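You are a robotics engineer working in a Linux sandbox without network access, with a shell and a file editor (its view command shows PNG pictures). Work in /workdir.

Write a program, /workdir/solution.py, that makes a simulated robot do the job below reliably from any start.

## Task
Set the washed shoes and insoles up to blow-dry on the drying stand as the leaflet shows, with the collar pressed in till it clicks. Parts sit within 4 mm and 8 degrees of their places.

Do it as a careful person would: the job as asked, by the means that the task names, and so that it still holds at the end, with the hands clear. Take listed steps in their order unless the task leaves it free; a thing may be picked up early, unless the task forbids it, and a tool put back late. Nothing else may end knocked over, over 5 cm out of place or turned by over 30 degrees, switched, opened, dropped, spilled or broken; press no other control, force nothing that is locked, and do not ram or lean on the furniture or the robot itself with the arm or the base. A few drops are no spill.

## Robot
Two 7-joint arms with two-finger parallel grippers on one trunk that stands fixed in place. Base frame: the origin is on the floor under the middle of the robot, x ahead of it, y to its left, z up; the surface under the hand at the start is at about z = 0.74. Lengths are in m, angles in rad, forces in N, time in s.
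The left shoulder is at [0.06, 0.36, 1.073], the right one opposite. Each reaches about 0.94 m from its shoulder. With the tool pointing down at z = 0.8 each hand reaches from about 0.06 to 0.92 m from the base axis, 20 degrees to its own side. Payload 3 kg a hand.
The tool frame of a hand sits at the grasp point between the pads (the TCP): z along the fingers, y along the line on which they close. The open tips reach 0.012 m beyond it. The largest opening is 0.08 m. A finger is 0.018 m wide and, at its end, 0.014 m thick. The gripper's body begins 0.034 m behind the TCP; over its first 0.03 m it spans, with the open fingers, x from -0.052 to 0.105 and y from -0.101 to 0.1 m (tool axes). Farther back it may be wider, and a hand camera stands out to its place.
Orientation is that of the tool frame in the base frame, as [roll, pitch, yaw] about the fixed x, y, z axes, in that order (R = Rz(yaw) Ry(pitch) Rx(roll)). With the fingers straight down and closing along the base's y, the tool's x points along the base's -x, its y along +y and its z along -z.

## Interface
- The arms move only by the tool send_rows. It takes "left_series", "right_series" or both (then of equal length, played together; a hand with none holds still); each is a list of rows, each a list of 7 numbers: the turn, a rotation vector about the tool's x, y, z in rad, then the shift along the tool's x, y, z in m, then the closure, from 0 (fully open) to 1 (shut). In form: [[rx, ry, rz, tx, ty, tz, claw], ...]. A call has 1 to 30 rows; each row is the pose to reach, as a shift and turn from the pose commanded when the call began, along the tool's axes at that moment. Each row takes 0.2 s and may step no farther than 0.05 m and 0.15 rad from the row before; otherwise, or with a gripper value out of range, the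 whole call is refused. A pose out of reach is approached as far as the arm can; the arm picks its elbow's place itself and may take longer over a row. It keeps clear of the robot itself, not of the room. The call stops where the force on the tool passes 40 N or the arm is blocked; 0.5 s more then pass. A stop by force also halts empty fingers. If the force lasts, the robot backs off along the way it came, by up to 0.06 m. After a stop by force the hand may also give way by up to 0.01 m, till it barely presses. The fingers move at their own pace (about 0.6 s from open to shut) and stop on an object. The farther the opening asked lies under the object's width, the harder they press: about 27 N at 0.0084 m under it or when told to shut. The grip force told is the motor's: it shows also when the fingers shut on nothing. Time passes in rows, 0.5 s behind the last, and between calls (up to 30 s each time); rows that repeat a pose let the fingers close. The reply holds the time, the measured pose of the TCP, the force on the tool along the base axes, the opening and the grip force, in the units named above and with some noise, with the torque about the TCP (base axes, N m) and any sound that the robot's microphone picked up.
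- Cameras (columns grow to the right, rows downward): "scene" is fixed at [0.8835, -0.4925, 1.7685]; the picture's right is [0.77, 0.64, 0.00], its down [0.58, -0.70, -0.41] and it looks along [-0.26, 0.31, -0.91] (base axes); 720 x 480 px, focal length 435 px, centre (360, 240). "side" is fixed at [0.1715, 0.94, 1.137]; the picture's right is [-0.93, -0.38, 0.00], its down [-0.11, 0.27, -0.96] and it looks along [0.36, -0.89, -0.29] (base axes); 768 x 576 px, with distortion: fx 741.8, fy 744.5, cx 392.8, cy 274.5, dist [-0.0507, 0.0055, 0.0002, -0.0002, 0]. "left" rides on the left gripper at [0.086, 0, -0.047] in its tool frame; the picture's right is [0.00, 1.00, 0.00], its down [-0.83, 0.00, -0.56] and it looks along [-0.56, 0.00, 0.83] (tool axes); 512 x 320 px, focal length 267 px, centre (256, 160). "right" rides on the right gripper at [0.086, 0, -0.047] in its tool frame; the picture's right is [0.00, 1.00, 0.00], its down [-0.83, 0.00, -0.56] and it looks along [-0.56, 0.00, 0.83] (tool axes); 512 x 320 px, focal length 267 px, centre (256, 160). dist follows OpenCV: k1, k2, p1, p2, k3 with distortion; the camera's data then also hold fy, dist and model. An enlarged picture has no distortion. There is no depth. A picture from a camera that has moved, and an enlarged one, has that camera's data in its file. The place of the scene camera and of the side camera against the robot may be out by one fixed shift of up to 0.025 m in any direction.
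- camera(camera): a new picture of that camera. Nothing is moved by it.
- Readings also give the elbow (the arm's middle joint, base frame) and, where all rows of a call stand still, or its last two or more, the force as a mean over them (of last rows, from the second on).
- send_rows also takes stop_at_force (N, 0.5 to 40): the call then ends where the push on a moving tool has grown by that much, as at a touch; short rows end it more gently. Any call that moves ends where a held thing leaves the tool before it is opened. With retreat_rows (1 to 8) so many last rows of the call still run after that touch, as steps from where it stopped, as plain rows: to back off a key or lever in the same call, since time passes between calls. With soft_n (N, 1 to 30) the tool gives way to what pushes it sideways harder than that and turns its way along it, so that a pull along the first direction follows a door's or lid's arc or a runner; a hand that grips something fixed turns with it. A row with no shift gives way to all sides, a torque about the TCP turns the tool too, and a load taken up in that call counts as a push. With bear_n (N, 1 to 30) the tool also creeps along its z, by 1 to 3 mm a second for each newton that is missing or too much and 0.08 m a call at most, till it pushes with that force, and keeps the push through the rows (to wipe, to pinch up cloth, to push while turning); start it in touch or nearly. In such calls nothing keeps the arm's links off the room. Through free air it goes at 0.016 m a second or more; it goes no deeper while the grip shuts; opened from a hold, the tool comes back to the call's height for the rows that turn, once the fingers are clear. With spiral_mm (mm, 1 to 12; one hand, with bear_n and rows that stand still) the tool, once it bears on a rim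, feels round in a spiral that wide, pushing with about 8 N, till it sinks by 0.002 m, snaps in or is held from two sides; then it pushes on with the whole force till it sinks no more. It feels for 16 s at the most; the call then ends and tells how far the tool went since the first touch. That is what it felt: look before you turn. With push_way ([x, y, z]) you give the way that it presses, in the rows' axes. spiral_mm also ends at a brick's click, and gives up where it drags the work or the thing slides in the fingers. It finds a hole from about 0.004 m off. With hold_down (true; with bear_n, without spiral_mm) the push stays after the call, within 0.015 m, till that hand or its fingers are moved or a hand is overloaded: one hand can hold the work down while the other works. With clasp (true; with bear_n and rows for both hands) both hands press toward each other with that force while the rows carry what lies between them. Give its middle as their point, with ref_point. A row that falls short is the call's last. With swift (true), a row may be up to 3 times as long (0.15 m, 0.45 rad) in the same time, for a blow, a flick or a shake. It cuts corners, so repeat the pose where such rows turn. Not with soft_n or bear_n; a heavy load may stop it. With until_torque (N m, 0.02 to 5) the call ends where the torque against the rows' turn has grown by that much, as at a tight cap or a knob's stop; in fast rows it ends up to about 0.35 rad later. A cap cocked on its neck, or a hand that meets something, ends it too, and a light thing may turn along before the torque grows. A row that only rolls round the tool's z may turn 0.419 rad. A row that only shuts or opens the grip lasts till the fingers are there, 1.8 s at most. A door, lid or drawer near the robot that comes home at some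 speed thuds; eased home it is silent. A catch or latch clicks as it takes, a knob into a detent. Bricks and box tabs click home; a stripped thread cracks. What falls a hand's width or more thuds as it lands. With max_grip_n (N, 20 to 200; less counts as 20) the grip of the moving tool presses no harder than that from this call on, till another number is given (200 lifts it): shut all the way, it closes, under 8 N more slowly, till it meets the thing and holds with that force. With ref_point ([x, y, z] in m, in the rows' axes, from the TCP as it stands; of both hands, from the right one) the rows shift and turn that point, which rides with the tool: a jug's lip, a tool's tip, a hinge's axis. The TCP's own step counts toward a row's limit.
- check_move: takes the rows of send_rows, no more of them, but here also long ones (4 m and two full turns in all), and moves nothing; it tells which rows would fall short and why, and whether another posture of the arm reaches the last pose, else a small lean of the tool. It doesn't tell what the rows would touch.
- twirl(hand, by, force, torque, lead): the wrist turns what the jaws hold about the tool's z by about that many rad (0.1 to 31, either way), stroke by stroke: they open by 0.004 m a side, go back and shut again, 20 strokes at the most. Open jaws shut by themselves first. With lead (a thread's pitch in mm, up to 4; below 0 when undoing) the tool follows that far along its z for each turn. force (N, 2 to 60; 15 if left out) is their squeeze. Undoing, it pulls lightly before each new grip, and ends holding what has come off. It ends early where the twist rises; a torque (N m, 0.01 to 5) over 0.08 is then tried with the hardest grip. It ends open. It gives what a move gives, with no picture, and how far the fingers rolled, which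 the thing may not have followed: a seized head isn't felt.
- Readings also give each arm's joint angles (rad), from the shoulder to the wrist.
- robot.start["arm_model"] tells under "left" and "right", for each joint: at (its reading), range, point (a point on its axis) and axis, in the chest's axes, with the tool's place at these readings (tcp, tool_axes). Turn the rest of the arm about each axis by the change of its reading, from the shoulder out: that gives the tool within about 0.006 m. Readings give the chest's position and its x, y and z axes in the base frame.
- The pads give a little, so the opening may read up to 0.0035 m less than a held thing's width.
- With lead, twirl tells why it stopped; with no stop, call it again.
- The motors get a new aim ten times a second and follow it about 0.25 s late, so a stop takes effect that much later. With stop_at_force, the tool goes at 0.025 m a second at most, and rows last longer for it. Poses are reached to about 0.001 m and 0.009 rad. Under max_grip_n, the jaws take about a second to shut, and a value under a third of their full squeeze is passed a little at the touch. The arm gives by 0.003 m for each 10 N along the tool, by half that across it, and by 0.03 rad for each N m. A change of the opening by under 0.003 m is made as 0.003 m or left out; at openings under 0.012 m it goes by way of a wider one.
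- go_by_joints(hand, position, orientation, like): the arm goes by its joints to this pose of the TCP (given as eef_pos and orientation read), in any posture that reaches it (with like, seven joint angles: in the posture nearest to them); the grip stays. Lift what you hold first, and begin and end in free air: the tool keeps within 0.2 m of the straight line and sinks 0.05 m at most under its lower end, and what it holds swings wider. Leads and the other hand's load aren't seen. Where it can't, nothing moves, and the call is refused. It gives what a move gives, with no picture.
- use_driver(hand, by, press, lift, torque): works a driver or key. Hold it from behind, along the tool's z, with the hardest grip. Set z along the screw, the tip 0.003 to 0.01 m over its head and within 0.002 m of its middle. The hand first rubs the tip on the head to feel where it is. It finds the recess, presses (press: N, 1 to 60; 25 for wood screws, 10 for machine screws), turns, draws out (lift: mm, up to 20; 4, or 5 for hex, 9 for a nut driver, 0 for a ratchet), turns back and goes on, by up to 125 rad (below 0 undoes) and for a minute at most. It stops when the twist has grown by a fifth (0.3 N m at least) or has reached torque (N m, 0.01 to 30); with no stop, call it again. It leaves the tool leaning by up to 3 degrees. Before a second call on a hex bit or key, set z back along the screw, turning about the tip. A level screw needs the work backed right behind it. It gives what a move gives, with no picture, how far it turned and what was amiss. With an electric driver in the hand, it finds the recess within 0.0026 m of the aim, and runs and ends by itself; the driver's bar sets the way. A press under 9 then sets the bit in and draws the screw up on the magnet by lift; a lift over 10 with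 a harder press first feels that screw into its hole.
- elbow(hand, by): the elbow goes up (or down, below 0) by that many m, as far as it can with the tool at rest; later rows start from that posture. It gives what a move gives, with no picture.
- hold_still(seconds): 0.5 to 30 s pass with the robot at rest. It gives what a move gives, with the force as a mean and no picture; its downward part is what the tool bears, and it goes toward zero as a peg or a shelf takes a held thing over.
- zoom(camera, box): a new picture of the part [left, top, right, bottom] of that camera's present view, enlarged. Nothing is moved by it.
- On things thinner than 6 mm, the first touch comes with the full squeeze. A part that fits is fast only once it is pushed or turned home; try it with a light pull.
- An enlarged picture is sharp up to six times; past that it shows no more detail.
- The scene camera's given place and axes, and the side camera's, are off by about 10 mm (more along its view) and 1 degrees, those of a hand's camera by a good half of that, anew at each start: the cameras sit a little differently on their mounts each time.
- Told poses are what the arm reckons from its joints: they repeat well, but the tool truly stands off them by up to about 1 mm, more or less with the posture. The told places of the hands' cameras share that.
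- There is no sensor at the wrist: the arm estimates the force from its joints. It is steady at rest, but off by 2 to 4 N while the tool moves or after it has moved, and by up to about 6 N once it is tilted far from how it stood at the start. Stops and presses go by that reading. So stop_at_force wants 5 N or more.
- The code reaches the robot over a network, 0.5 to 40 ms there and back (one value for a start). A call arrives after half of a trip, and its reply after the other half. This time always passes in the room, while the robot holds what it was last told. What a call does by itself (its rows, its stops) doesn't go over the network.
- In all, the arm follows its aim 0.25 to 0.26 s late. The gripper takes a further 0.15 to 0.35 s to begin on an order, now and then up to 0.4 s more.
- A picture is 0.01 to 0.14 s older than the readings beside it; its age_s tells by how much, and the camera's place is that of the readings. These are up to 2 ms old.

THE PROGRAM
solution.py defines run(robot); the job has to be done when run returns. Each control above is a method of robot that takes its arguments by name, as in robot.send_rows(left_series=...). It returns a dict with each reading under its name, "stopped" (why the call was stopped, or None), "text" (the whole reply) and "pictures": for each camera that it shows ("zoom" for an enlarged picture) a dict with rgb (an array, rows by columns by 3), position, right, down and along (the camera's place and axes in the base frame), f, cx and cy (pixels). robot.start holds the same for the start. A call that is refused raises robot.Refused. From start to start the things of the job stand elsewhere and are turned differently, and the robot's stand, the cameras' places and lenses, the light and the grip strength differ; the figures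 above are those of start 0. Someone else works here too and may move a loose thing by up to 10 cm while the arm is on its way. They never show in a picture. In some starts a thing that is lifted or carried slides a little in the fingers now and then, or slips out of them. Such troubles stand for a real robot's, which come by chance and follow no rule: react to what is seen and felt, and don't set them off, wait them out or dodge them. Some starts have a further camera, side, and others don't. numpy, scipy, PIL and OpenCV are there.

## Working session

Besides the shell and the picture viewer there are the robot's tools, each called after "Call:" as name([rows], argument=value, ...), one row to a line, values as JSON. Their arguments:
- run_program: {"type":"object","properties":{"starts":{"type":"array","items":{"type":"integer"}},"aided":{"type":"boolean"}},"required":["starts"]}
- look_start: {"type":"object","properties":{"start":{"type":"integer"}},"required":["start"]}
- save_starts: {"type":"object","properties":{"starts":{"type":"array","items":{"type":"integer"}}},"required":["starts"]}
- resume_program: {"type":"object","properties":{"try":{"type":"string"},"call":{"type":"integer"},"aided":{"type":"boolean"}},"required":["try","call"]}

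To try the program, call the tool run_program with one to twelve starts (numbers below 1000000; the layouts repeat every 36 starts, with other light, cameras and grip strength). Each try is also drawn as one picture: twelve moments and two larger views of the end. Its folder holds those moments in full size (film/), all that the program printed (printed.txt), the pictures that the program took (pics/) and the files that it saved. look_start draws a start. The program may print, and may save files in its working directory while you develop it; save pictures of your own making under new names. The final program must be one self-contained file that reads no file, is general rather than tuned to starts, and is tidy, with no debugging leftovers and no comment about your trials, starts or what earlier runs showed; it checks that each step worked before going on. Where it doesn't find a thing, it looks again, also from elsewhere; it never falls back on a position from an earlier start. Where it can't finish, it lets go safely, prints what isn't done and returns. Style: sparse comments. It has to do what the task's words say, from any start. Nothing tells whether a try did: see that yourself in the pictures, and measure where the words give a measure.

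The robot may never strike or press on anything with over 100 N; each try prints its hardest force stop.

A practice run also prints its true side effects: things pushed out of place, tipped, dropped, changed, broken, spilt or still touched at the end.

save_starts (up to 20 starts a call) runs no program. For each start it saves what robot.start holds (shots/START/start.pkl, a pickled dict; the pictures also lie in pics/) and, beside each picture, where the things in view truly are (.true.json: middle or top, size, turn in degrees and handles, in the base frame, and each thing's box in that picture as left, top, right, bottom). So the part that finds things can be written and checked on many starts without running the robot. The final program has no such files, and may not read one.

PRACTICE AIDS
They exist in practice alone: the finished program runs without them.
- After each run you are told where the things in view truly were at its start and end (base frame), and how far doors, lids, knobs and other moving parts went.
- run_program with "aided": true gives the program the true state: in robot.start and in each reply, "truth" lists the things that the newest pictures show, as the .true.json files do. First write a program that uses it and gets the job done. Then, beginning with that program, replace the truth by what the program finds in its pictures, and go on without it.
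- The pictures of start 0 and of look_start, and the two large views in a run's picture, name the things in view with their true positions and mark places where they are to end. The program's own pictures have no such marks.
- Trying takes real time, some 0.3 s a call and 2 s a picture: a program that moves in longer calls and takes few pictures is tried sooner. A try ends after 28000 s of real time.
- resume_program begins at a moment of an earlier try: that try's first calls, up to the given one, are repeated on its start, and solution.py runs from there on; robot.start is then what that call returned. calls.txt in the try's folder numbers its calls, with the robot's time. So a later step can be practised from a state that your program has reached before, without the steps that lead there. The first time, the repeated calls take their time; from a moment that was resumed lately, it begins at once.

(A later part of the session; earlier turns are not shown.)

```bash
cd /workdir; cat src/b_arm.py src/d_things.py
```

```text
# ---------------------------------------------------------------- arms

SHOULDER = {'left': np.array([60, 360, 333.0]), 'right': np.array([60, -360, 333.0])}
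CAMERA = pose(np.transpose([[0, 1, 0], [-0.8271, 0, -0.5621], [-0.5621, 0, 0.8271]]), (86, 0, -47))
WIDE = 80


def posture(side, T):
    """Joint angles with the elbow up for tool poses T, with the wrist, the elbow and the wrist's distance."""
    x, z = T[..., :3, 0], T[..., :3, 2]
    wrist = hub = T[..., :3, 3] - 207 * z
    for _ in range(6):
        line = wrist - SHOULDER[side]
        way, span = unit(line), np.clip(length(line), 200, 719.3)
        left = unit(np.cross(UP, way))
        above = np.cross(way, left)
        dip = np.arccos((span ** 2 + 392.8 ** 2 - 326.6 ** 2) / (2 * span * 392.8)) + 0.2116
        forearm = way * np.cos(dip)[..., None] - above * np.sin(dip)[..., None]
        bend = np.cross(forearm, z)
        bent_back = (dot(bend, left) < 0) & (dot(forearm, z) > 0.88)
        hinge = bend * np.where(bent_back, -1, 1)[..., None] + 0.15 * left
        hinge = unit(hinge - z * dot(hinge, z)[..., None])
        out = np.cross(z, hinge)
        wrist = hub - 88 * out
    rise = np.arccos((span ** 2 + 326.6 ** 2 - 392.8 ** 2) / (2 * span * 326.6))
    elbow = SHOULDER[side] + 326.6 * (way * np.cos(rise)[..., None] + above * np.sin(rise)[..., None])
    sign = 1 if side == 'right' else -1
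    joints = np.stack([sign * np.arctan2(way[..., 1], way[..., 0]), np.arccos(way[..., 2]) - rise - 0.2554, 0 * dip,
                       dip + rise + 0.2554, sign * np.arctan2(dot(hinge, np.cross(forearm, left)), dot(hinge, left)),
                       np.arctan2(dot(forearm, out), dot(forearm, z)),
                       wrap(sign * np.arctan2(dot(x, hinge), -dot(x, out)) + 0.785) - 0.785], -1)
    return joints, wrist, elbow, length(wrist - SHOULDER[side])


def excess(value, easy, scale):
    return (np.maximum(value - easy, 0) / scale) ** 2


def strain(side, T):
    """How awkward the tool poses are for the arm: 0 is easy, inf is out of reach."""
    joints, wrist, _, span = posture(side, T)
    across, roll, bend, spin = joints[..., 0], abs(joints[..., 4]), joints[..., 5], abs(joints[..., 6] + 0.785)
    cost = (excess(span, 690, 14) + excess(spin, 2.1, 0.3) + excess(280, wrist[..., 0], 25) + excess(across, 0.95, 0.1)
            + 0.1 * spin + 0.5 * roll ** 2)
    fine = (span < 715) & (span > 270) & (wrist[..., 0] > 200) & (across < 1.25)
    return np.where(fine & (spin < 2.7) & (roll < 2.1) & (bend > -0.35) & (bend < 2.8), cost, np.inf)


def sweep(side, A, B):
    """Poses on the straight line from A to B that turn the hand the way its joints would."""
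    ends = np.array([A, B])
    joints = posture(side, ends)[0]
    joints[:, ::2] *= 1 if side == 'right' else -1

    def blend(pair, steps):
        return np.linspace(pair[0], pair[1], steps + 1)

    def turns(steps):
        q = blend(joints, steps)
        R = Rotation.from_euler('ZY', np.c_[q[:, 0], q[:, 1] + q[:, 3]]) * Rotation.from_euler('ZYZ', q[:, 4:])
        errors = (R[[0, -1]].inv() * Rotation.from_matrix(ends[:, :3, :3])).as_rotvec()
        return R * Rotation.from_rotvec(blend(errors, steps))

    R = turns(20)
    steps = int(max(apart(A, B)[0] / 35, 20 * (R[:-1].inv() * R[1:]).magnitude().max() / 0.125)) + 1
    return list(map(pose, turns(steps).as_matrix(), blend(ends[:, :3, 3], steps)))[1:]


def hand_boxes(opening):
    """The hand as boxes (low and high corner) in the tool frame; the fingers come first."""
    g = opening / 2
    finger = [((-9, g, -7), (9, g + 13.5, 12)), ((-10, g + 2, -17), (10, g + 19, -7)),
              ((-10.5, g + 3, -34), (10.5, g + 26, -17))]
    other = [((a[0], -b[1], a[2]), (b[0], -a[1], b[2])) for a, b in finger]
    return np.array([*finger, *other, ((-20, -101, -55), (20, 101, -34)), ((-32, -103, -100), (32, 103, -55)),
                     ((-53, -19, -82), (-20, 19, -43)), ((20, -24, -100), (112, 24, -35)),
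                     ((-55, -55, -290), (55, 55, -100))], float)


def hand_corners(opening):
    boxes = hand_boxes(opening)
    return np.vstack([boxes[:, pick, (0, 1, 2)] for pick in itertools.product((0, 1), repeat=3)])


@functools.cache
def hand_mesh(opening):
    """The hand without its wrist, in the tool frame."""
    return Mesh(*[block(*(low + high)[:2] / 2, *(high - low)[:2] / 2, (low[2], high[2]), 'w')
                  for low, high in hand_boxes(opening)[:-1]])


def hand_gap(points, opening):
    """The least distance, up to 30 mm, from the hand to points given in the tool frame."""
    points = points[(points[:, 2] < 42) & (points[:, 2] > -320) & (abs(points[:, 1]) < 133)
                    & (abs(points[:, 0] - 28) < 114)]
    gap = 30.0
    for low, high in hand_boxes(opening):
        outside = np.maximum(low - points, points - high)
        outside = outside[outside.max(1) < gap]
        if len(outside):
            gap = min(gap, (length(np.maximum(outside, 0)) + np.minimum(outside.max(1), 0)).min())
    return gap


class Arm:
    """grip is the tool's pose in the frame of the held thing; seen is the same as the hand's camera makes it out.

    width is the gap at which the fingers first held it.
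    unsure tells that the other hand should look at it too, and strange that this hand did not recognise it.
    """

    def __init__(self, robot, side):
        self.robot, self.side, self.partner = robot, side, None
        self.mount, self.white, self.opening = np.eye(4), None, WIDE
        self.held = self.grasp = self.grip = self.seen = self.width = None
        self.unsure = self.strange = False
        self.read(robot.start)

    def read(self, reply, lost=False):
        side = self.side
        self.T = pose(Rotation.from_euler('xyz', reply[side + '_orientation']).as_matrix(),
                      1000 * np.array(reply[side + '_eef_pos']) - TABLE)
        self.gap = 1000 * reply[side + '_finger_gap']
        self.force = np.array(reply[side + '_contact_force'])
        self.joints = np.array(reply[side + '_joint angles'])
        if self.held:
            self.held.T = self.T @ inv(self.grip)
            if lost or not self.grips(self.grasp):
                thing, self.held = self.held, None
                raise Slip(f'the {thing.kind.name} slipped out of the fingers', thing)

    def play(self, poses, **options):
        """Runs through up to 30 poses and returns the reply."""
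        steps = [untwist(inv(self.T) @ T) for T in poses[:30]]
        rows = [[*map(float, six[3:]), *map(float, six[:3] / 1000), 1 - self.opening / WIDE] for six in steps]
        reply = self.robot.send_rows(**{self.side + '_series': rows}, **options)
        self.read(reply, 'left the tool' in (reply['stopped'] or ''))
        self.partner.read(reply)
        return reply

    def follow(self, poses):
        """Runs through the poses and raises Mishap if that is cut short."""
        for start in range(0, len(poses), 26):
            part = poses[start:start + 26]
            stopped = self.play(between(self.T, part[0], 45, 8) + part[1:])['stopped']
            if stopped or np.greater(apart(self.T, part[-1]), (24, 10)).any():
                raise Mishap(f'the {self.side} arm did not get there: {stopped or "out of reach"}')

    def line(self, T, step=20):
        self.follow(between(self.T, T, step, 6))

    def settle(self, T):
        for _ in range(3):
            distance, angle = apart(self.T, T)
            if distance < 0.3 and angle < 0.2:
                break
            self.follow(between(self.T, T, 10, 3) + [T])

    def feel(self, T, force):
        """Moves slowly towards T and tells whether it met something on the way."""
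        return bool(self.play(between(self.T, T, 4, 3), stop_at_force=force)['stopped'])

    def open(self, opening):
        self.opening = float(np.clip(opening, 0, WIDE))
        self.play([self.T] * 3)

    @property
    def load(self):
        """Points on the held thing, in the tool frame."""
        return apply(inv(self.grip), self.held.mesh.cloud[::3]) if self.held else None

    def grips(self, grasp):
        return self.gap > max(1.2, 0.7 * grasp.width - 2)

    def unwind(self):
        """Brings the elbow, which drifts as the hand moves, back up."""
        with contextlib.suppress(self.robot.Refused):
            self.read(self.robot.go_by_joints(
                hand=self.side, position=((self.T[:3, 3] + TABLE) / 1000).tolist(),
                orientation=Rotation.from_matrix(self.T[:3, :3]).as_euler('xyz').tolist(),
                like=posture(self.side, self.T)[0].tolist()))

    def picture(self, thing=None, margin=15):
        """A picture of the hand's camera, enlarged to the thing if one is given."""
        if thing is not None:
            points = apply(inv(self.T @ self.mount @ CAMERA) @ thing.T, thing.mesh.vertices)
            depth = np.maximum(points[:, 2:], 20)
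            pixels = np.clip(points[:, :2] / depth * 266.7, (-256, -160), (256, 160))
            low, high = pixels.min(0), pixels.max(0)
            half = max(((high - low) / 2 + margin * 266.7 / depth.mean()) / (1.6, 1)) * np.array([1.6, 1])
            if half[1] < 130:
                half = np.maximum(half, (64, 40))
                middle = np.clip((low + high) / 2 + (256, 160), half, (512, 320) - half)
                reply = self.robot.zoom(camera=self.side, box=np.r_[middle - half, middle + half].tolist())
                return View(self, reply['pictures']['zoom'])
        return View(self, self.robot.camera(camera=self.side)['pictures'][self.side])


# ---------------------------------------------------------------- the things and how to hold them

class Grasp:
    """A spare grasp serves to pick up what has fallen over, but not to seat it; a close one crowds the camera."""

    def __init__(self, T, width, play, cost, spare=False):
        self.T, self.width, self.cost, self.spare = T, width, cost, spare
        self.opening, self.close = min(width + 2 * play, WIDE), False


def grasps(point, width, play, pitches=(0,), rolls=(0,), yaws=(0,), frame=np.eye(4), cost=0, per=(15, 15)):
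    """Grasps from above in the frame, closing along its y, with the camera on either side."""
    return [Grasp(shift(*point) @ frame @ turn(z=yaw) @ turn(x=roll) @ turn(y=pitch) @ DOWN @ turn(z=flip), width, play,
                  cost + (pitch / per[0]) ** 2 + (roll / per[1]) ** 2)
            for yaw, roll, pitch, flip in itertools.product(yaws, rolls, pitches, (0, 180))]


def around(point, width, frame=np.eye(4), backs=(0,), pitches=range(0, 360, 15), yaws=(0,), cost=3):
    """Spare grasps from all round the closing line, with the pads drawn back by these amounts."""
    return [Grasp(g.T @ shift(z=-back), width, 9, cost + back / 3, True)
            for g in grasps(point, width, 9, pitches, yaws=yaws, frame=frame) for back in backs]


class Kind:
    """cue is the colour that gives a thing away, and needs the least score of a sighting."""

    def __init__(self, name, count, mesh, cue, needs, candidates=(), spins=1, rests=(np.eye(4),), trust=1):
        self.name, self.count, self.mesh, self.cue, self.rests, self.trust = name, count, mesh, cue, rests, trust
        self.needs, self.marks, self.alike, self.reversals = needs, mesh.marks(cue), [np.eye(4)], []
        self.round, self.candidates = spins > 4, candidates
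        self.twins = np.array([turn(z=360 * k / spins) for k in range(spins)])
        for grasp in candidates:
            grasp.close = length(mesh.cloud - apply(grasp.T, CAMERA[:3, 3])).min() < 38
            grasp.cost += 1.5 * grasp.close

    @functools.cache
    def holds(self, spare=False):
        """The grasps that leave room for the thing itself, with or without the spare ones."""
        return [g for g in self.candidates if g.spare <= spare and self.admits(g.T, g.opening)]

    def admits(self, T, opening):
        return all(hand_gap(apply(inv(T @ shift(z=-back)), self.mesh.cloud), opening) > 1.2 for back in (0, 8, 20))

    def misfit(self, A, B):
        """Distance of the middles (mm) and angle (degrees) between two poses.

        Turns that don't show are left out, and an insole's lean in its slot counts for little.
        """
        angle = min(apart(A, B @ twin)[1] for twin in self.twins)
        if self.round:
            angle = np.degrees(np.arccos(min(dot(A[:3, 2], B[:3, 2]), 1)))
        offset = apply(inv(B) @ A, self.mesh.centre) - self.mesh.centre
        return length(offset * (1, 0.4 if self is INSOLE else 1, 1)), angle

    def differ(self, A, B):
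        distance, angle = self.misfit(A, B)
        return distance > 6 or angle > 12


class Thing:
    def __init__(self, kind, T):
        self.kind, self.mesh, self.T = kind, kind.mesh, T

    @property
    def middle(self):
        return apply(self.T, self.mesh.centre)

    @property
    def level(self):
        """The upright frame at the thing's origin that heads the way its x does."""
        return shift(*self.T[:3, 3]) @ turn(z=heading_of(self.T))

    @property
    def on_edge(self):
        return self.kind is INSOLE and self.T[2, 2] > 0.95

    @property
    def spread(self):
        """How it may be off where it rests."""
        if self.on_edge:
            return np.array([30, 30, 0, 0.15, 0, 0.5])
        if self.kind is DRYER or max(dot(self.T[2, :3], rest[2, :3]) for rest in self.kind.rests) < 0.9999:
            return LOOSE
        return SLIDING * (1, 1, 1, 1, 1, not self.kind.round)


def span(limit, step):
    return np.arange(-limit, limit + 1, step)


STAND = Kind('stand', 1, stand_mesh(), 't', 0.9)
LEAFLET = Kind('leaflet', 1, leaflet_mesh(), 'c', 0.65, trust=0.02)
RACK = Kind('insole rack', 1, rack_mesh(), 'd', 0.65, spins=2)
HOLDER = Kind('dryer holder', 1, holder_mesh(), 'd', 0.8, spins=4)
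SHOE = Kind('shoe', 2, shoe_mesh(), 'g', 0.8,
            grasps((14, 0, 40), 51.5, 10, span(30, 15), span(10, 10), per=(15, 6))
            + around((-35, 0, 16), 66) + around((-50, 0, 18), 36, turn(x=90)), trust=0.2)
INSOLE = Kind('insole', 2, insole_mesh(), 'n', 0.7,
              [g for x, z in ((30, 48), (10, 39), (-15, 34), (-35, 33))
               for g in grasps((x, 0, z), 4, 8, span(30, 15), cost=(x / 20) ** 2)]
              + [g for x in (-45, -30) for back, tilts in ((6, (0,)), (11.3, (0,)), (13.2, (-12, 12)), (15.3, (-24, 24)))
                 for g in around((x, 0, 20.6), 41.2, turn(x=90), (back,), np.add.outer((0, 180), tilts).ravel())]
              + around((-15, 0, 20), 4, backs=(12,), pitches=range(45, 316, 15)) + around((62, 0, 42), 4),
              rests=(shift(z=1.95) @ turn(x=90), shift(z=1.95) @ turn(x=-90)))
JOINER = Kind('joiner', 2, joiner_mesh(), 'k', 0.95,
              grasps((0, 0, 53), 20, 9, span(45, 15), per=(10, 10))
              + [g for z, width in ((53, 20), (31, 29), (9, 20))
                 for g in around((0, 0, z), width, backs=(0, 6), pitches=range(30, 181, 15))], spins=24)
SPOUT = Kind('spout', 2, spout_mesh(), 'b', 0.85,
             grasps((17, 0, 47), 22, 9, span(45, 15), span(40, 10), per=(10, 10))
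             + around((37.5, 0, 20), 28, backs=(6,), pitches=span(45, 15), yaws=(-30, 0, 30))
             + around((37.5, 0, 12), 28, turn(z=90), (0, 6)) + around((-40.6, 0, 18), 22, turn(z=90), (0, 6))
             + around((-20, 0, 46), 22, turn(x=90), (0, 6)) + around((-20, 0, 46), 22))
CARTRIDGE = Kind('cartridge', 1, cartridge_mesh(), 'l', 0.95,
                 grasps((0, 0, 22), 5.8, 8, span(20, 10), per=(10, 10))
                 + around((0, 0, 22), 5.8, pitches=span(45, 15)) + around((0, 0, 22), 19.6, pitches=span(45, 15), yaws=(90,))
                 + [g for back, pitches in ((10.3, (0,)), (12.8, (-15, 15)), (15.3, (-30, 30)))
                    for g in around((0, 0, 3), 44.2, backs=(back,), pitches=pitches, yaws=range(0, 180, 20))]
                 + around((0, 0, 3), 44.2, backs=(0, 8), pitches=range(60, 301, 20), yaws=range(0, 180, 20)), spins=2)
COLLAR = Kind('collar', 1, collar_mesh(), 'o', 0.95,
              grasps((0, 0, 30), 56, 9, span(45, 15), per=(10, 10))
              + around((0, 0, 24), 56, backs=(0, 8), pitches=range(45, 181, 15)), spins=24)
DRYER = Kind('dryer', 1, dryer_mesh(), 'p', 0.9,
             grasps((0, 0, 112), 56.4, 10, span(45, 15), span(30, 15), yaws=(-20, 0, 20))
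             + [g for side in (-1, 1) for rise in (0, -15, -30, -45) for yaw in span(20, 10)
                for g in grasps((0, 0, 65), 51.5, 9, (side * (90 - rise),), frame=turn(z=90 + yaw), per=(90, 90),
                                cost=(yaw / 12) ** 2 + (rise / 20) ** 2)]
             + [g for z, width in ((65, 51.5), (112, 56.4)) for side in (-90, 90) for g in around(
                 (0, 0, z), width, turn(z=90), (7,), side + span(45, 15), span(27, 9))]
             + [g for roll in (-110, -90, -70, 70, 90, 110)
                for g in around((75, 0, 97), 34.5, turn(x=roll, y=-3.75), (0, 6), span(45, 15), cost=12)]
             + around((0, 0, 15), 40, backs=(0, 6), pitches=range(60, 181, 20), yaws=range(0, 360, 30), cost=20),
             rests=(shift(z=19.5) @ turn(84.9, 6.1), shift(z=19.5) @ turn(-84.9, 6.1)))
CARTRIDGE.alike = [turn(z=yaw) for yaw in range(0, 180, 30)]
DRYER.alike = [turn(z=yaw) for yaw in (0, -6, 6, -12, 12, -20, 20, -30, 30)]
SPOUT.alike = [shift(37.5) @ turn(z=yaw) @ shift(-37.5) for yaw in (0, -10, 10)]
SPOUT.reversals = [shift(-3.1) @ turn(z=180)]
LEAFLET.alike = [shift(x, y) for x in span(20, 20) for y in span(16, 16)]
RACK.alike = [shift(y=y) @ turn(z=yaw) for y in (-4, 0, 4) for yaw in (-3, 0, 3)]
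KINDS = (LEAFLET, STAND, HOLDER, RACK, SHOE, INSOLE, SPOUT, CARTRIDGE, COLLAR, DRYER, JOINER)


class Seat:
    """A place for a kind of thing on a base.

    depth is how far the thing sinks in, push how hard it is pressed home and sag how it settles when let go.
    """

    def __init__(self, kind, x, y, z, depth=0, push=0, leeway=(3.4, 7), sag=np.eye(4)):
        self.kind, self.local, self.depth, self.push, self.sag = kind, shift(x, y, z), depth, push, sag
        self.leeway = np.array(leeway)


DROOP = shift(37.5, 0, -8.6) @ turn(y=-4) @ shift(-37.5, 0, 8.6)
LIST = shift(20) @ turn(y=1.8) @ shift(-20)
STEPS = [[Seat(SHOE, -60, y, 12, leeway=(2.3, 2.5)) for y in (-44, 44)],
         [Seat(INSOLE, -60.3, y, 12, 20, leeway=(2.2, 10)) for y in (-102.4, 102.4)],
         [Seat(JOINER, 68, y, 18, 24, 10) for y in (-44, 44)],
         [Seat(SPOUT, 30.5, y, 56, 24, 10, (2.2, 1.9), DROOP) for y in (-44, 44)],
         [Seat(CARTRIDGE, 132, 0, 18, 24, 6, (3, 5))],
         [Seat(COLLAR, 132, 0, 34, 8, 25)],
         [Seat(DRYER, 132, 0, 46, 28, 8, (2, 4), LIST)]]
SEATS = [seat for seats in STEPS for seat in seats]
IN_HOLDER = Seat(DRYER, 0, 0, 7, 29, sag=LIST)
IN_COLLAR = Seat(DRYER, 132, 0, 46, 28, sag=LIST)
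IN_RACK = [Seat(INSOLE, -3, y, 10, 20) for y in (-20, 20)]
SPINS = np.array([turn(z=yaw) for yaw in range(0, 360, 15)])
```

```bash
cd /workdir; cat src/z_dev.py; grep -h -o "heard: [a-z ,]*" runs/0[34]*/log.txt runs/0[34]*/calls.txt 2>/dev/null | sort | uniq -c; cat tmp/q.py; cat tools/state.py
```

```text
# ---------------------------------------------------------------- development only
import pickle, time, traceback, warnings; warnings.filterwarnings('ignore')
np.set_printoptions(suppress=True, precision=2, linewidth=200)
NAMES = {'drying stand': STAND, 'leaflet': LEAFLET, 'wooden insole holder': RACK, 'wooden dryer holder': HOLDER,
         'washed green shoe': SHOE, 'washed insole': INSOLE, 'pipe joiner': JOINER, 'air spout': SPOUT,
         'scent cartridge': CARTRIDGE, 'dryer collar': COLLAR, 'travel hair dryer': DRYER}
FUMBLE = []
DEV = dict(n=0, t=0, truth={}, views=[])
LOG = open('log.txt', 'w') if __name__ != 'solution' else None
def log(*a): print('[%d %.0fs]' % (DEV['n'], DEV['t']), *a, file=LOG, flush=True)
def six(T):
    return np.r_[T[:3, 3], Rotation.from_matrix(T[:3, :3]).as_euler('xyz', degrees=True)].round(1)
def truth_of(thing):
    c = [(np.array(t['centre']) * 1000 - TABLE, t) for t in DEV.get('now') or [] if NAMES.get(t['name']) is thing.kind]
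    if not c: return ''
    p, t = min(c, key=lambda c: length(c[0] - thing.middle))
    return 'truth-est %s tilt %s/%.0f' % (((p - thing.middle) @ thing.T[:3, :3]).round(1), t['tilt'], np.degrees(np.arccos(min(1, thing.T[2, 2]))))
class Spy:
    def __init__(s, robot):
        s.robot, s.start, s.Refused = robot, robot.start, robot.Refused
        s.note(robot.start)
    def note(s, r):
        DEV['t'] = r.get('time', DEV['t'])
        if r.get('truth') and r.get('pictures'):
            job = DEV.get('job')
            for t in r['truth']:
                c = np.array(t['centre']) * 1000 - TABLE
                mine = [length(th.middle - c) for th in job.all(NAMES.get(t['name']))] if job else []
                key = (t['name'], tuple(c.round(-1)))
                if mine and min(mine) > 8 and key not in DEV['truth']:
                    DEV['truth'][key] = 1; log('TRUTH off', t['name'], round(min(mine), 1), c, t['yaw'], t['tilt'])
            DEV['now'] = r['truth']; DEV.setdefault('alltruth', []).extend(r['truth'])
    def __getattr__(s, name):
        def call(**kw):
            DEV['n'] += 1
            try: r = getattr(s.robot, name)(**kw)
            except s.Refused as e: log('REFUSED', name, str(e)[:200]); raise
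            s.note(r)
            opts = {k: v for k, v in kw.items() if 'series' not in k}
            if name == 'send_rows':
                side = 'left' if 'left_series' in kw else 'right'
                snd = [l for l in r['text'].split('\n') if 'sound' in l.lower() or 'heard' in l.lower()]
                if 'spiral_mm' in kw: log('  SPIRAL', [l for l in r['text'].split('\n') if not l.startswith(('left', 'right', 'time', 'chest', 'truth'))][:4])
                if r['stopped'] or 'bear_n' in kw or snd:
                    log('  rows', {k: v for k, v in opts.items() if k != 'push_way'}, 'F', np.array(r[side + '_contact_force']), 'gap', r[side + '_finger_gap'], 'STOP', (r['stopped'] or '').replace('the force on the tool changed by as much as was asked; the commanded pose now lies on the row', 'FORCE#').split('#')[0][:250], snd)
                if not r['stopped'] and 'short' in r['text']: log('  SHORT', [l[:300] for l in r['text'].split('\n') if 'short' in l])
                if False:
                    DEV['shown'] = 1; log({k: v for k, v in r.items() if k not in ('truth', 'pictures', 'arm_model') and 'left' not in k and 'right' not in k and k != 'text'}); log(r['text'][:300])
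            if name == 'elbow': log('  elbow', kw['hand'], r['stopped'], DEV.get('q' + kw['hand']), '->', np.array(r[kw['hand'] + '_joint angles']), r['text'][:100].split('\n')[0])
            if name == 'go_by_joints':
                log('  unwind', kw['hand'], r['stopped'], DEV.get('q' + kw['hand']), '->', np.array(r[kw['hand'] + '_joint angles']), 'off %.1f' % length(1e3 * (np.array(r[kw['hand'] + '_eef_pos']) - kw['position'])))
            for sd in SIDES:
                if sd + '_joint angles' in r:
                    DEV['q' + sd] = q = np.array(r[sd + '_joint angles']); DEV['drift'] = max(DEV.get('drift', 0), abs(q[2]))
            return r
        return call
_fit = fit
def fit(thing, views, others, reaches, spread, frame=None):
    before = thing.T.copy()
    q = _fit(thing, views, others, reaches, spread, frame)
    if reaches is not NARROWING: return q
    quiet = frame is not None and (spread[0] == 9 or any(a.held is thing and a.seen is not None for a in DEV['job'].arms.values()))
    if quiet and q < DEV.get(('q', DEV['n']), 0): return q
    DEV['q', DEV['n']] = q
    if frame is None:
        key = ('f', DEV['n'], id(thing))
        if q < DEV.get(key, -1) + 0.05: return q
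        DEV[key] = q
    if frame is None: log(' fit', thing.kind.name, len(views), 'q %.2f' % q, six(thing.T), 'moved %.1f %.1f' % apart(before, thing.T))
    elif not quiet: log(' grip', thing.kind.name, 'q %.2f' % q, 'delta', six(inv(frame) @ thing.T @ inv(before) @ frame))
    if len(views) == 1:
        v = views[0]; im = cv2.convertScaleAbs(v.rgb[..., ::-1], alpha=1.2)
        for u in v.project(v.outline(thing, others)[0])[0]: cv2.circle(im, tuple(int(x) for x in (u - 0.5) * 16), 8, (0, 0, 255), -1, cv2.LINE_AA, 4)
        cv2.imwrite('fit_%03d_%s.jpg' % (DEV['n'], thing.kind.name[:6].strip()), im)
    return q
_cal = calibrate
def calibrate(arms, things, views, reaches):
    t0 = time.process_time(); before = [t.T.copy() for t in things]
    _cal(arms, things, views, reaches)
    log('mounts', {a.side: np.r_[a.mount[:3, 3], np.degrees(untwist(a.mount)[3:])] for a in arms}, 'cpu %.1f' % (time.process_time() - t0))
    for t, b in zip(things, before):
      if max(apart(b, t.T)) > 2.5: log('   ', t.kind.name, six(t.T), 'moved %.1f %.1f' % apart(b, t.T))
_pic = Arm.picture
def picture(s, *a):
    v = _pic(s, *a); job = DEV['job']
    DEV['views'].append(dict(n=DEV['n'], side=s.side, T=s.T, gap=s.gap, mount=s.mount, white=s.white, f=v.f, cx=v.centre[0], cy=v.centre[1],
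                             png=cv2.imencode('.png', v.rgb)[1].tobytes(), truth=DEV.get('now'),
                             things=[(t.kind.name, t.T.copy(), t is s.held) for t in job.things]))
    return v
Arm.picture = picture
_init = Job.__init__
def init(s, robot):
    _init(s, robot); DEV['job'] = s
Job.__init__ = init
_open = Arm.open
def open_(s, o):
    _open(s, o); log('  open', s.side, round(o, 1), '-> gap', round(s.gap, 1), 'F', s.force, 'q', s.joints)
Arm.open = open_
_take = Job.take
def take(s, arm, thing, where, grasp, opening):
    log('TAKE', arm.side, thing.kind.name, 'grasp', six(grasp.T @ DOWN), 'opening', opening, 'tool', six(where @ grasp.T @ DOWN))
    return _take(s, arm, thing, where, grasp, opening)
Job.take = take
_put = Job.put
def put(s, arm, stop, where, opening):
    log('PUT', six(where), 'tool', six(where @ arm.grip @ DOWN), 'F', arm.force)
    th = arm.held
    if th.kind.name in FUMBLE and stop.seat in SEATS:
        FUMBLE.remove(th.kind.name); rng = np.random.default_rng(int(1e3 * abs(th.T[0, 3])))
        s.lift(arm); room = s.room(th)
        for k in range(300):
            spot = np.r_[th.middle[:2] + rng.uniform() * (s.stand.middle - th.middle)[:2] + rng.normal(size=2) * (30 + k / 2), 0]
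            R = twist(np.r_[0, 0, 0, unit(np.r_[rng.normal(size=2), 0]) * np.radians(rng.uniform(35, 70))]) @ pose(th.T[:3, :3], 0)
            R[:3, 3] = spot - R[:3, :3] @ th.mesh.centre; R[2, 3] += 45 - th.mesh.lowest(R)
            if s.table.holds(spot, 110) and room.to_things([spot + 15 * UP], 200) > th.mesh.radius + 10 and room.toll(arm.side, R @ arm.grip, 80, 80) < 3 and strain(arm.side, R @ arm.grip) < 3: break
        s.go(arm, R @ arm.grip); arm.held = None; arm.open(80); arm.line(arm.T @ shift(z=-60))
        raise Slip('FUMBLED ' + th.kind.name, th)
    _put(s, arm, stop, where, opening)
Job.put = put
_run = run
def run(robot):
    t0 = time.time()
    try: _run(Spy(robot))
    except Exception: log(traceback.format_exc()); print(traceback.format_exc()[-120:])
    if 'truth' in robot.start:
        T = {}
        for t in robot.camera(camera='scene')['truth'] + DEV.get('now', []): T.setdefault((t['name'], tuple(t['centre'])), t)
        T = list(T.values()); st = [t for t in T if NAMES[t['name']] is STAND]; out = []
        if st:
            B = shift(*(np.array(st[0]['centre']) * 1000 - TABLE - (0, 0, 21))) @ turn(z=st[0]['yaw'])
            for seat in SEATS:
                H = B @ seat.local; want = apply(H, seat.kind.mesh.centre)
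                c = [(length(np.array(t['centre']) * 1000 - TABLE - want), k) for k, t in enumerate(T) if NAMES[t['name']] is seat.kind]
                if c:
                    d, k = min(c); t = T[k]; n = 180 if seat.kind is CARTRIDGE else 360
                    dy = 0 if seat.kind.round else (t['yaw'] - st[0]['yaw'] + n / 2) % n - n / 2
                    out.append('%s %.1f/%d/%d' % (seat.kind.name[:3], d, dy, t['tilt']))
                    log('TRUE', seat.kind.name, ((np.array(t['centre']) * 1000 - TABLE - want) @ B[:3, :3]).round(1), dy, t['tilt'])
                else: out.append(seat.kind.name[:3] + ' ?')
        print(' '.join(out)); log('TRUE', ' '.join(out))
    pickle.dump(DEV['views'], open('views.pkl', 'wb'))
    print('real %.0f robot %.0f calls %d q3 %.2f' % (time.time() - t0, DEV['t'], DEV['n'], DEV['drift']))
      3 heard: pop
     39 heard: snap
      4 heard: thud
from tools.state import *
D=pickle.load(open('runs/043_start59/views.pkl','rb'))
i=[k for k,d in enumerate(D) if d['n']==561][0]
job=job_at('043_start59',i); print(vars(job.table))
R,L=job.arms['right'],job.arms['left']
R.T=[d for d in D if d['n']==555][0]['T']@shift(z=-85); R.gap=R.opening=46; R.load=None
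L.T=D[i]['T']; L.gap=20
room=job.present()
print(six(R.T@DOWN),posture('right',R.T)[0].round(2),room.gap('right',R.T,46))
for rise,inward in((180,0),(180,120)):
  def raised(T, height, inward):
    back = unit((SHOULDER['right'] - T[:3, 3]) * (1, 1, 0))
    return shift(*(inward * back + max(height - T[2, 3], 0) * UP)) @ T
  a,b=raised(R.T,260+rise,inward),raised(PARK['right'],260+rise,inward)
  for T in [a]+sweep('right',a,b):
    balls=bulk('right',T)
    print(six(T@DOWN),posture('right',T)[0].round(2),'gap %.0f other %.0f elbow %.0f'%(room.gap('right',T,46),room.to_other_arm('right',T,46,balls),balls[-1,1]-job.table.right-125))
  print()
print(room.gap('right',PARK['right'],46))
from tools.off import *
def job_at(run, i=-1):
    D=pickle.load(open(f'/workdir/runs/{run}/views.pkl','rb')); d=D[i]
    job=Job.__new__(Job); job.things=[Thing(BYNAME[n],T.copy()) for n,T,h in d['things']]
    job.table=Table()
    arms,V=load(run,lambda d:d['i']<4,None)
    locate_fingers(arms['left'],V); arms['left'].white=white_of(V); job.table.measure(V)
    job.arms=arms; job.tries=dict.fromkeys(SEATS,0); job.clicked=True; job.done=set(); job.setbacks=[]
    for a in arms.values(): a.T=PARK[a.side]; a.opening=a.gap=80
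    return job
```

```bash
cd /workdir; ./py tmp/q.py; grep -l "heard: pop" runs/0*/log.txt; grep -h -B6 "heard: pop" runs/0*/log.txt | grep -vE "base shown|fit stand|regrip|unwind" | cut -c1-200
```

```text
{'front': np.float64(215.0), 'back': np.float64(1045.0), 'right': -510, 'left': 780}
[458.3 -35.5 264.9 -22.8 -34.2  77.2] [ 0.65 -0.11  0.    2.72 -0.1  -0.18 -0.46] 30.0
[458.3 -35.5 440.  -22.8 -34.2  77.2] [ 0.68 -0.45  0.    2.52  0.03  0.37 -0.56] gap -15 other 30 elbow -15
[459.2 -50.7 440.  -18.6 -34.5  69.3] [ 0.66 -0.48  0.    2.53  0.02  0.41 -0.46] gap -19 other 30 elbow -19
[460.1 -65.9 440.  -14.5 -34.5  61.3] [ 0.63 -0.5   0.    2.53  0.01  0.46 -0.37] gap -22 other 30 elbow -22
[461.  -81.1 440.  -10.5 -34.   53.4] [ 0.61 -0.52  0.    2.53  0.    0.51 -0.27] gap -24 other 30 elbow -24
[461.9 -96.3 440.   -6.8 -33.1  45.5] [ 0.58 -0.54  0.    2.53 -0.    0.56 -0.18] gap -25 other 30 elbow -25
[ 462.8 -111.5  440.    -3.4  -31.9   37.8] [ 0.55 -0.55  0.    2.53 -0.    0.61 -0.09] gap -26 other 30 elbow -26
[ 463.7 -126.7  440.    -0.3  -30.3   30.3] [ 0.52 -0.57  0.    2.53 -0.    0.65 -0.  ] gap -26 other 30 elbow -26
[ 464.6 -141.8  440.     2.4  -28.6   23. ] [ 0.5  -0.58  0.    2.52 -0.01  0.7   0.09] gap -25 other 30 elbow -25
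[ 465.5 -157.   440.     4.6  -26.6   15.8] [ 0.47 -0.59  0.    2.52 -0.01  0.74  0.17] gap -23 other 30 elbow -23
[ 466.4 -172.2  440.     6.5  -24.5    8.8] [ 0.43 -0.6   0.    2.51 -0.01  0.79  0.26] gap -21 other 30 elbow -21
[ 467.3 -187.4  440.     8.1  -22.3    2. ] [ 0.4  -0.6   0.    2.5  -0.    0.83  0.34] gap -19 other 280 elbow -19
[ 468.2 -202.6  440.     9.2  -20.    -4.7] [ 0.37 -0.61  0.    2.49 -0.    0.87  0.42] gap -15 other 292 elbow -15
[ 469.1 -217.8  440.    10.   -17.7  -11.3] [ 0.34 -0.61  0.    2.48 -0.    0.91  0.51] gap -12 other 306 elbow -12
[ 470.  -233.   440.    10.5  -15.4  -17.8] [ 0.3  -0.6   0.    2.47 -0.    0.95  0.59] gap -8 other 321 elbow -8
[ 470.9 -248.1  440.    10.7  -13.2  -24.3] [ 0.27 -0.6   0.    2.45 -0.    0.99  0.67] gap -4 other 337 elbow -4
[ 471.9 -263.3  440.    10.5  -11.   -30.8] [ 0.23 -0.59  0.    2.44  0.    1.03  0.75] gap 0 other 354 elbow 0
[ 472.8 -278.5  440.    10.1   -9.   -37.2] [ 0.19 -0.58  0.    2.42  0.    1.07  0.83] gap 5 other 371 elbow 5
[ 473.7 -293.7  440.     9.5   -7.1  -43.7] [ 0.16 -0.57  0.    2.4   0.    1.11  0.91] gap 9 other 384 elbow 9
[ 474.6 -308.9  440.     8.6   -5.4  -50.2] [ 0.12 -0.56  0.    2.38  0.    1.14  0.99] gap 13 other 391 elbow 13
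[ 475.5 -324.1  440.     7.5   -3.9  -56.8] [ 0.09 -0.54  0.    2.36  0.    1.18  1.07] gap 17 other 400 elbow 17
[ 476.4 -339.3  440.     6.2   -2.6  -63.3] [ 0.05 -0.53  0.    2.34  0.    1.21  1.15] gap 21 other 410 elbow 21
[ 477.3 -354.4  440.     4.8   -1.5  -70. ] [ 0.01 -0.51  0.    2.32  0.    1.24  1.23] gap 24 other 419 elbow 24
[ 478.2 -369.6  440.     3.3   -0.8  -76.6] [-0.02 -0.49  0.    2.29  0.    1.28  1.31] gap 27 other 430 elbow 27
[ 479.1 -384.8  440.     1.7   -0.2  -83.3] [-0.06 -0.46  0.    2.27  0.    1.31  1.39] gap 29 other 442 elbow 29
[ 480. -400.  440.    0.    0.  -90.] [-0.09 -0.44  0.    2.24  0.    1.34  1.48] gap 30 other 456 elbow 31

[ 365.2 -111.3  440.   -22.8  -34.2   77.2] [ 0.68 -0.9   0.    2.82  0.03  0.52 -0.56] gap -99 other 30 elbow -99
[ 365.  -122.9  440.   -18.6  -34.5   69.3] [ 0.66 -0.92  0.    2.81  0.01  0.57 -0.46] gap -99 other 30 elbow -99
[ 364.9 -134.4  440.   -14.5  -34.4   61.3] [ 0.64 -0.94  0.    2.81  0.01  0.63 -0.36] gap -98 other 30 elbow -98
[ 364.7 -146.   440.   -10.5  -33.9   53.4] [ 0.61 -0.96  0.    2.8  -0.    0.68 -0.26] gap -96 other 286 elbow -96
[ 364.5 -157.5  440.    -6.8  -33.    45.5] [ 0.59 -0.97  0.    2.8  -0.01  0.73 -0.17] gap -94 other 288 elbow -94
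[ 364.3 -169.1  440.    -3.4  -31.8   37.8] [ 0.56 -0.99  0.    2.79 -0.01  0.78 -0.08] gap -91 other 291 elbow -91
[ 364.1 -180.7  440.    -0.4  -30.3   30.3] [ 0.54 -1.    0.    2.78 -0.01  0.83  0.01] gap -88 other 296 elbow -88
[ 363.9 -192.2  440.     2.3  -28.6   23. ] [ 0.51 -1.    0.    2.77 -0.01  0.88  0.1 ] gap -83 other 301 elbow -83
[ 363.7 -203.8  440.     4.6  -26.6   15.8] [ 0.48 -1.01  0.    2.76 -0.01  0.92  0.19] gap -78 other 309 elbow -78
[ 363.5 -215.3  440.     6.5  -24.5    8.8] [ 0.45 -1.01  0.    2.75 -0.01  0.97  0.28] gap -73 other 318 elbow -73
[ 363.3 -226.9  440.     8.   -22.3    2. ] [ 0.42 -1.01  0.    2.73 -0.01  1.01  0.36] gap -66 other 328 elbow -66
[ 363.1 -238.4  440.     9.1  -20.    -4.7] [ 0.39 -1.01  0.    2.72 -0.01  1.05  0.44] gap -60 other 339 elbow -60
[ 362.9 -250.   440.    10.   -17.7  -11.3] [ 0.35 -1.01  0.    2.71 -0.01  1.09  0.53] gap -52 other 348 elbow -52
[ 362.7 -261.5  440.    10.4  -15.4  -17.9] [ 0.32 -1.    0.    2.69 -0.01  1.13  0.61] gap -45 other 357 elbow -45
[ 362.5 -273.1  440.    10.6  -13.2  -24.3] [ 0.28 -1.    0.    2.68 -0.01  1.16  0.69] gap -37 other 367 elbow -37
[ 362.3 -284.6  440.    10.5  -11.1  -30.8] [ 0.25 -0.99  0.    2.67 -0.    1.2   0.77] gap -28 other 379 elbow -28
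[ 362.1 -296.2  440.    10.1   -9.   -37.3] [ 0.21 -0.98  0.    2.65 -0.    1.23  0.85] gap -20 other 391 elbow -20
[ 361.9 -307.7  440.     9.4   -7.1  -43.7] [ 0.17 -0.96  0.    2.63 -0.    1.26  0.93] gap -11 other 405 elbow -11
[ 361.7 -319.3  440.     8.6   -5.4  -50.2] [ 0.13 -0.95  0.    2.62 -0.    1.3   1.  ] gap -3 other 420 elbow -3
[ 361.5 -330.9  440.     7.5   -3.9  -56.8] [ 0.1  -0.93  0.    2.6   0.    1.33  1.08] gap 5 other 424 elbow 5
[ 361.3 -342.4  440.     6.2   -2.6  -63.4] [ 0.06 -0.92  0.    2.58  0.    1.35  1.16] gap 13 other 428 elbow 13
[ 361.1 -354.   440.     4.8   -1.6  -70. ] [ 0.02 -0.9   0.    2.57  0.    1.38  1.24] gap 21 other 434 elbow 21
[ 360.9 -365.5  440.     3.3   -0.8  -76.6] [-0.02 -0.87  0.    2.55  0.    1.41  1.32] gap 29 other 441 elbow 29
[ 360.7 -377.1  440.     1.7   -0.2  -83.3] [-0.06 -0.85  0.    2.53  0.    1.43  1.4 ] gap 30 other 451 elbow 35
[ 360.5 -388.6  440.     0.     0.   -90. ] [-0.09 -0.83  0.    2.51  0.    1.46  1.48] gap 30 other 462 elbow 42

30.0
runs/041_start55/log.txt
runs/043_start58/log.txt
[433 584s] plan dryer inf 0 []
[434 598s]   rows {'stop_at_force': 7} F [1.5 1.1 1.2] gap 0.0515 STOP stopped in row 17 (right hand): FORCE []
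[435 599s]   open right 65.5 -> gap 65.5 F [0.5 2.  0.9] q [-0.1   1.21  0.31  1.14  1.34  1.39  0.82]
[436 602s] MISHAP the dryer was not held well enough
[443 618s]   rows {} F [-0.8  1.1  0.2] gap 0.08 STOP  ['heard: pop']
--
[644 869s] across dryer 0.78 [ 0.2 -0.   0.1  0.   0.1  0. ] truth-est [ 0.7 -0.6  0.4] tilt 1/0
[649 878s]   rows {'stop_at_force': 7} F [1.3 1.  0.6] gap 0.0514 STOP stopped in row 3 (right hand): FORCE []
[649 878s] touch: left 28.2
[650 878s] across dryer 0.79 [ 0.3 -0.  -0.1  0.   0.1  0. ] truth-est [ 0.  -0.6  0.2] tilt 0/0
[651 884s]   rows {'bear_n': 9, 'soft_n': 5} F [ 2.9  3.  -1.7] gap 0.0514 STOP  []
[651 884s] bear: left 17.9 off [-0.   0.7  0.4  0.4 -0.2 -0.4]
[652 903s]   SPIRAL ['the right tool went since the first touch: [0.0005, 0.0013, -0.0002]', 'heard: pop']
[652 903s]   rows {'bear_n': 9, 'spiral_mm': 3} F [-2.4  0.4  4.4] gap 0.0514 STOP  ['heard: pop']
```

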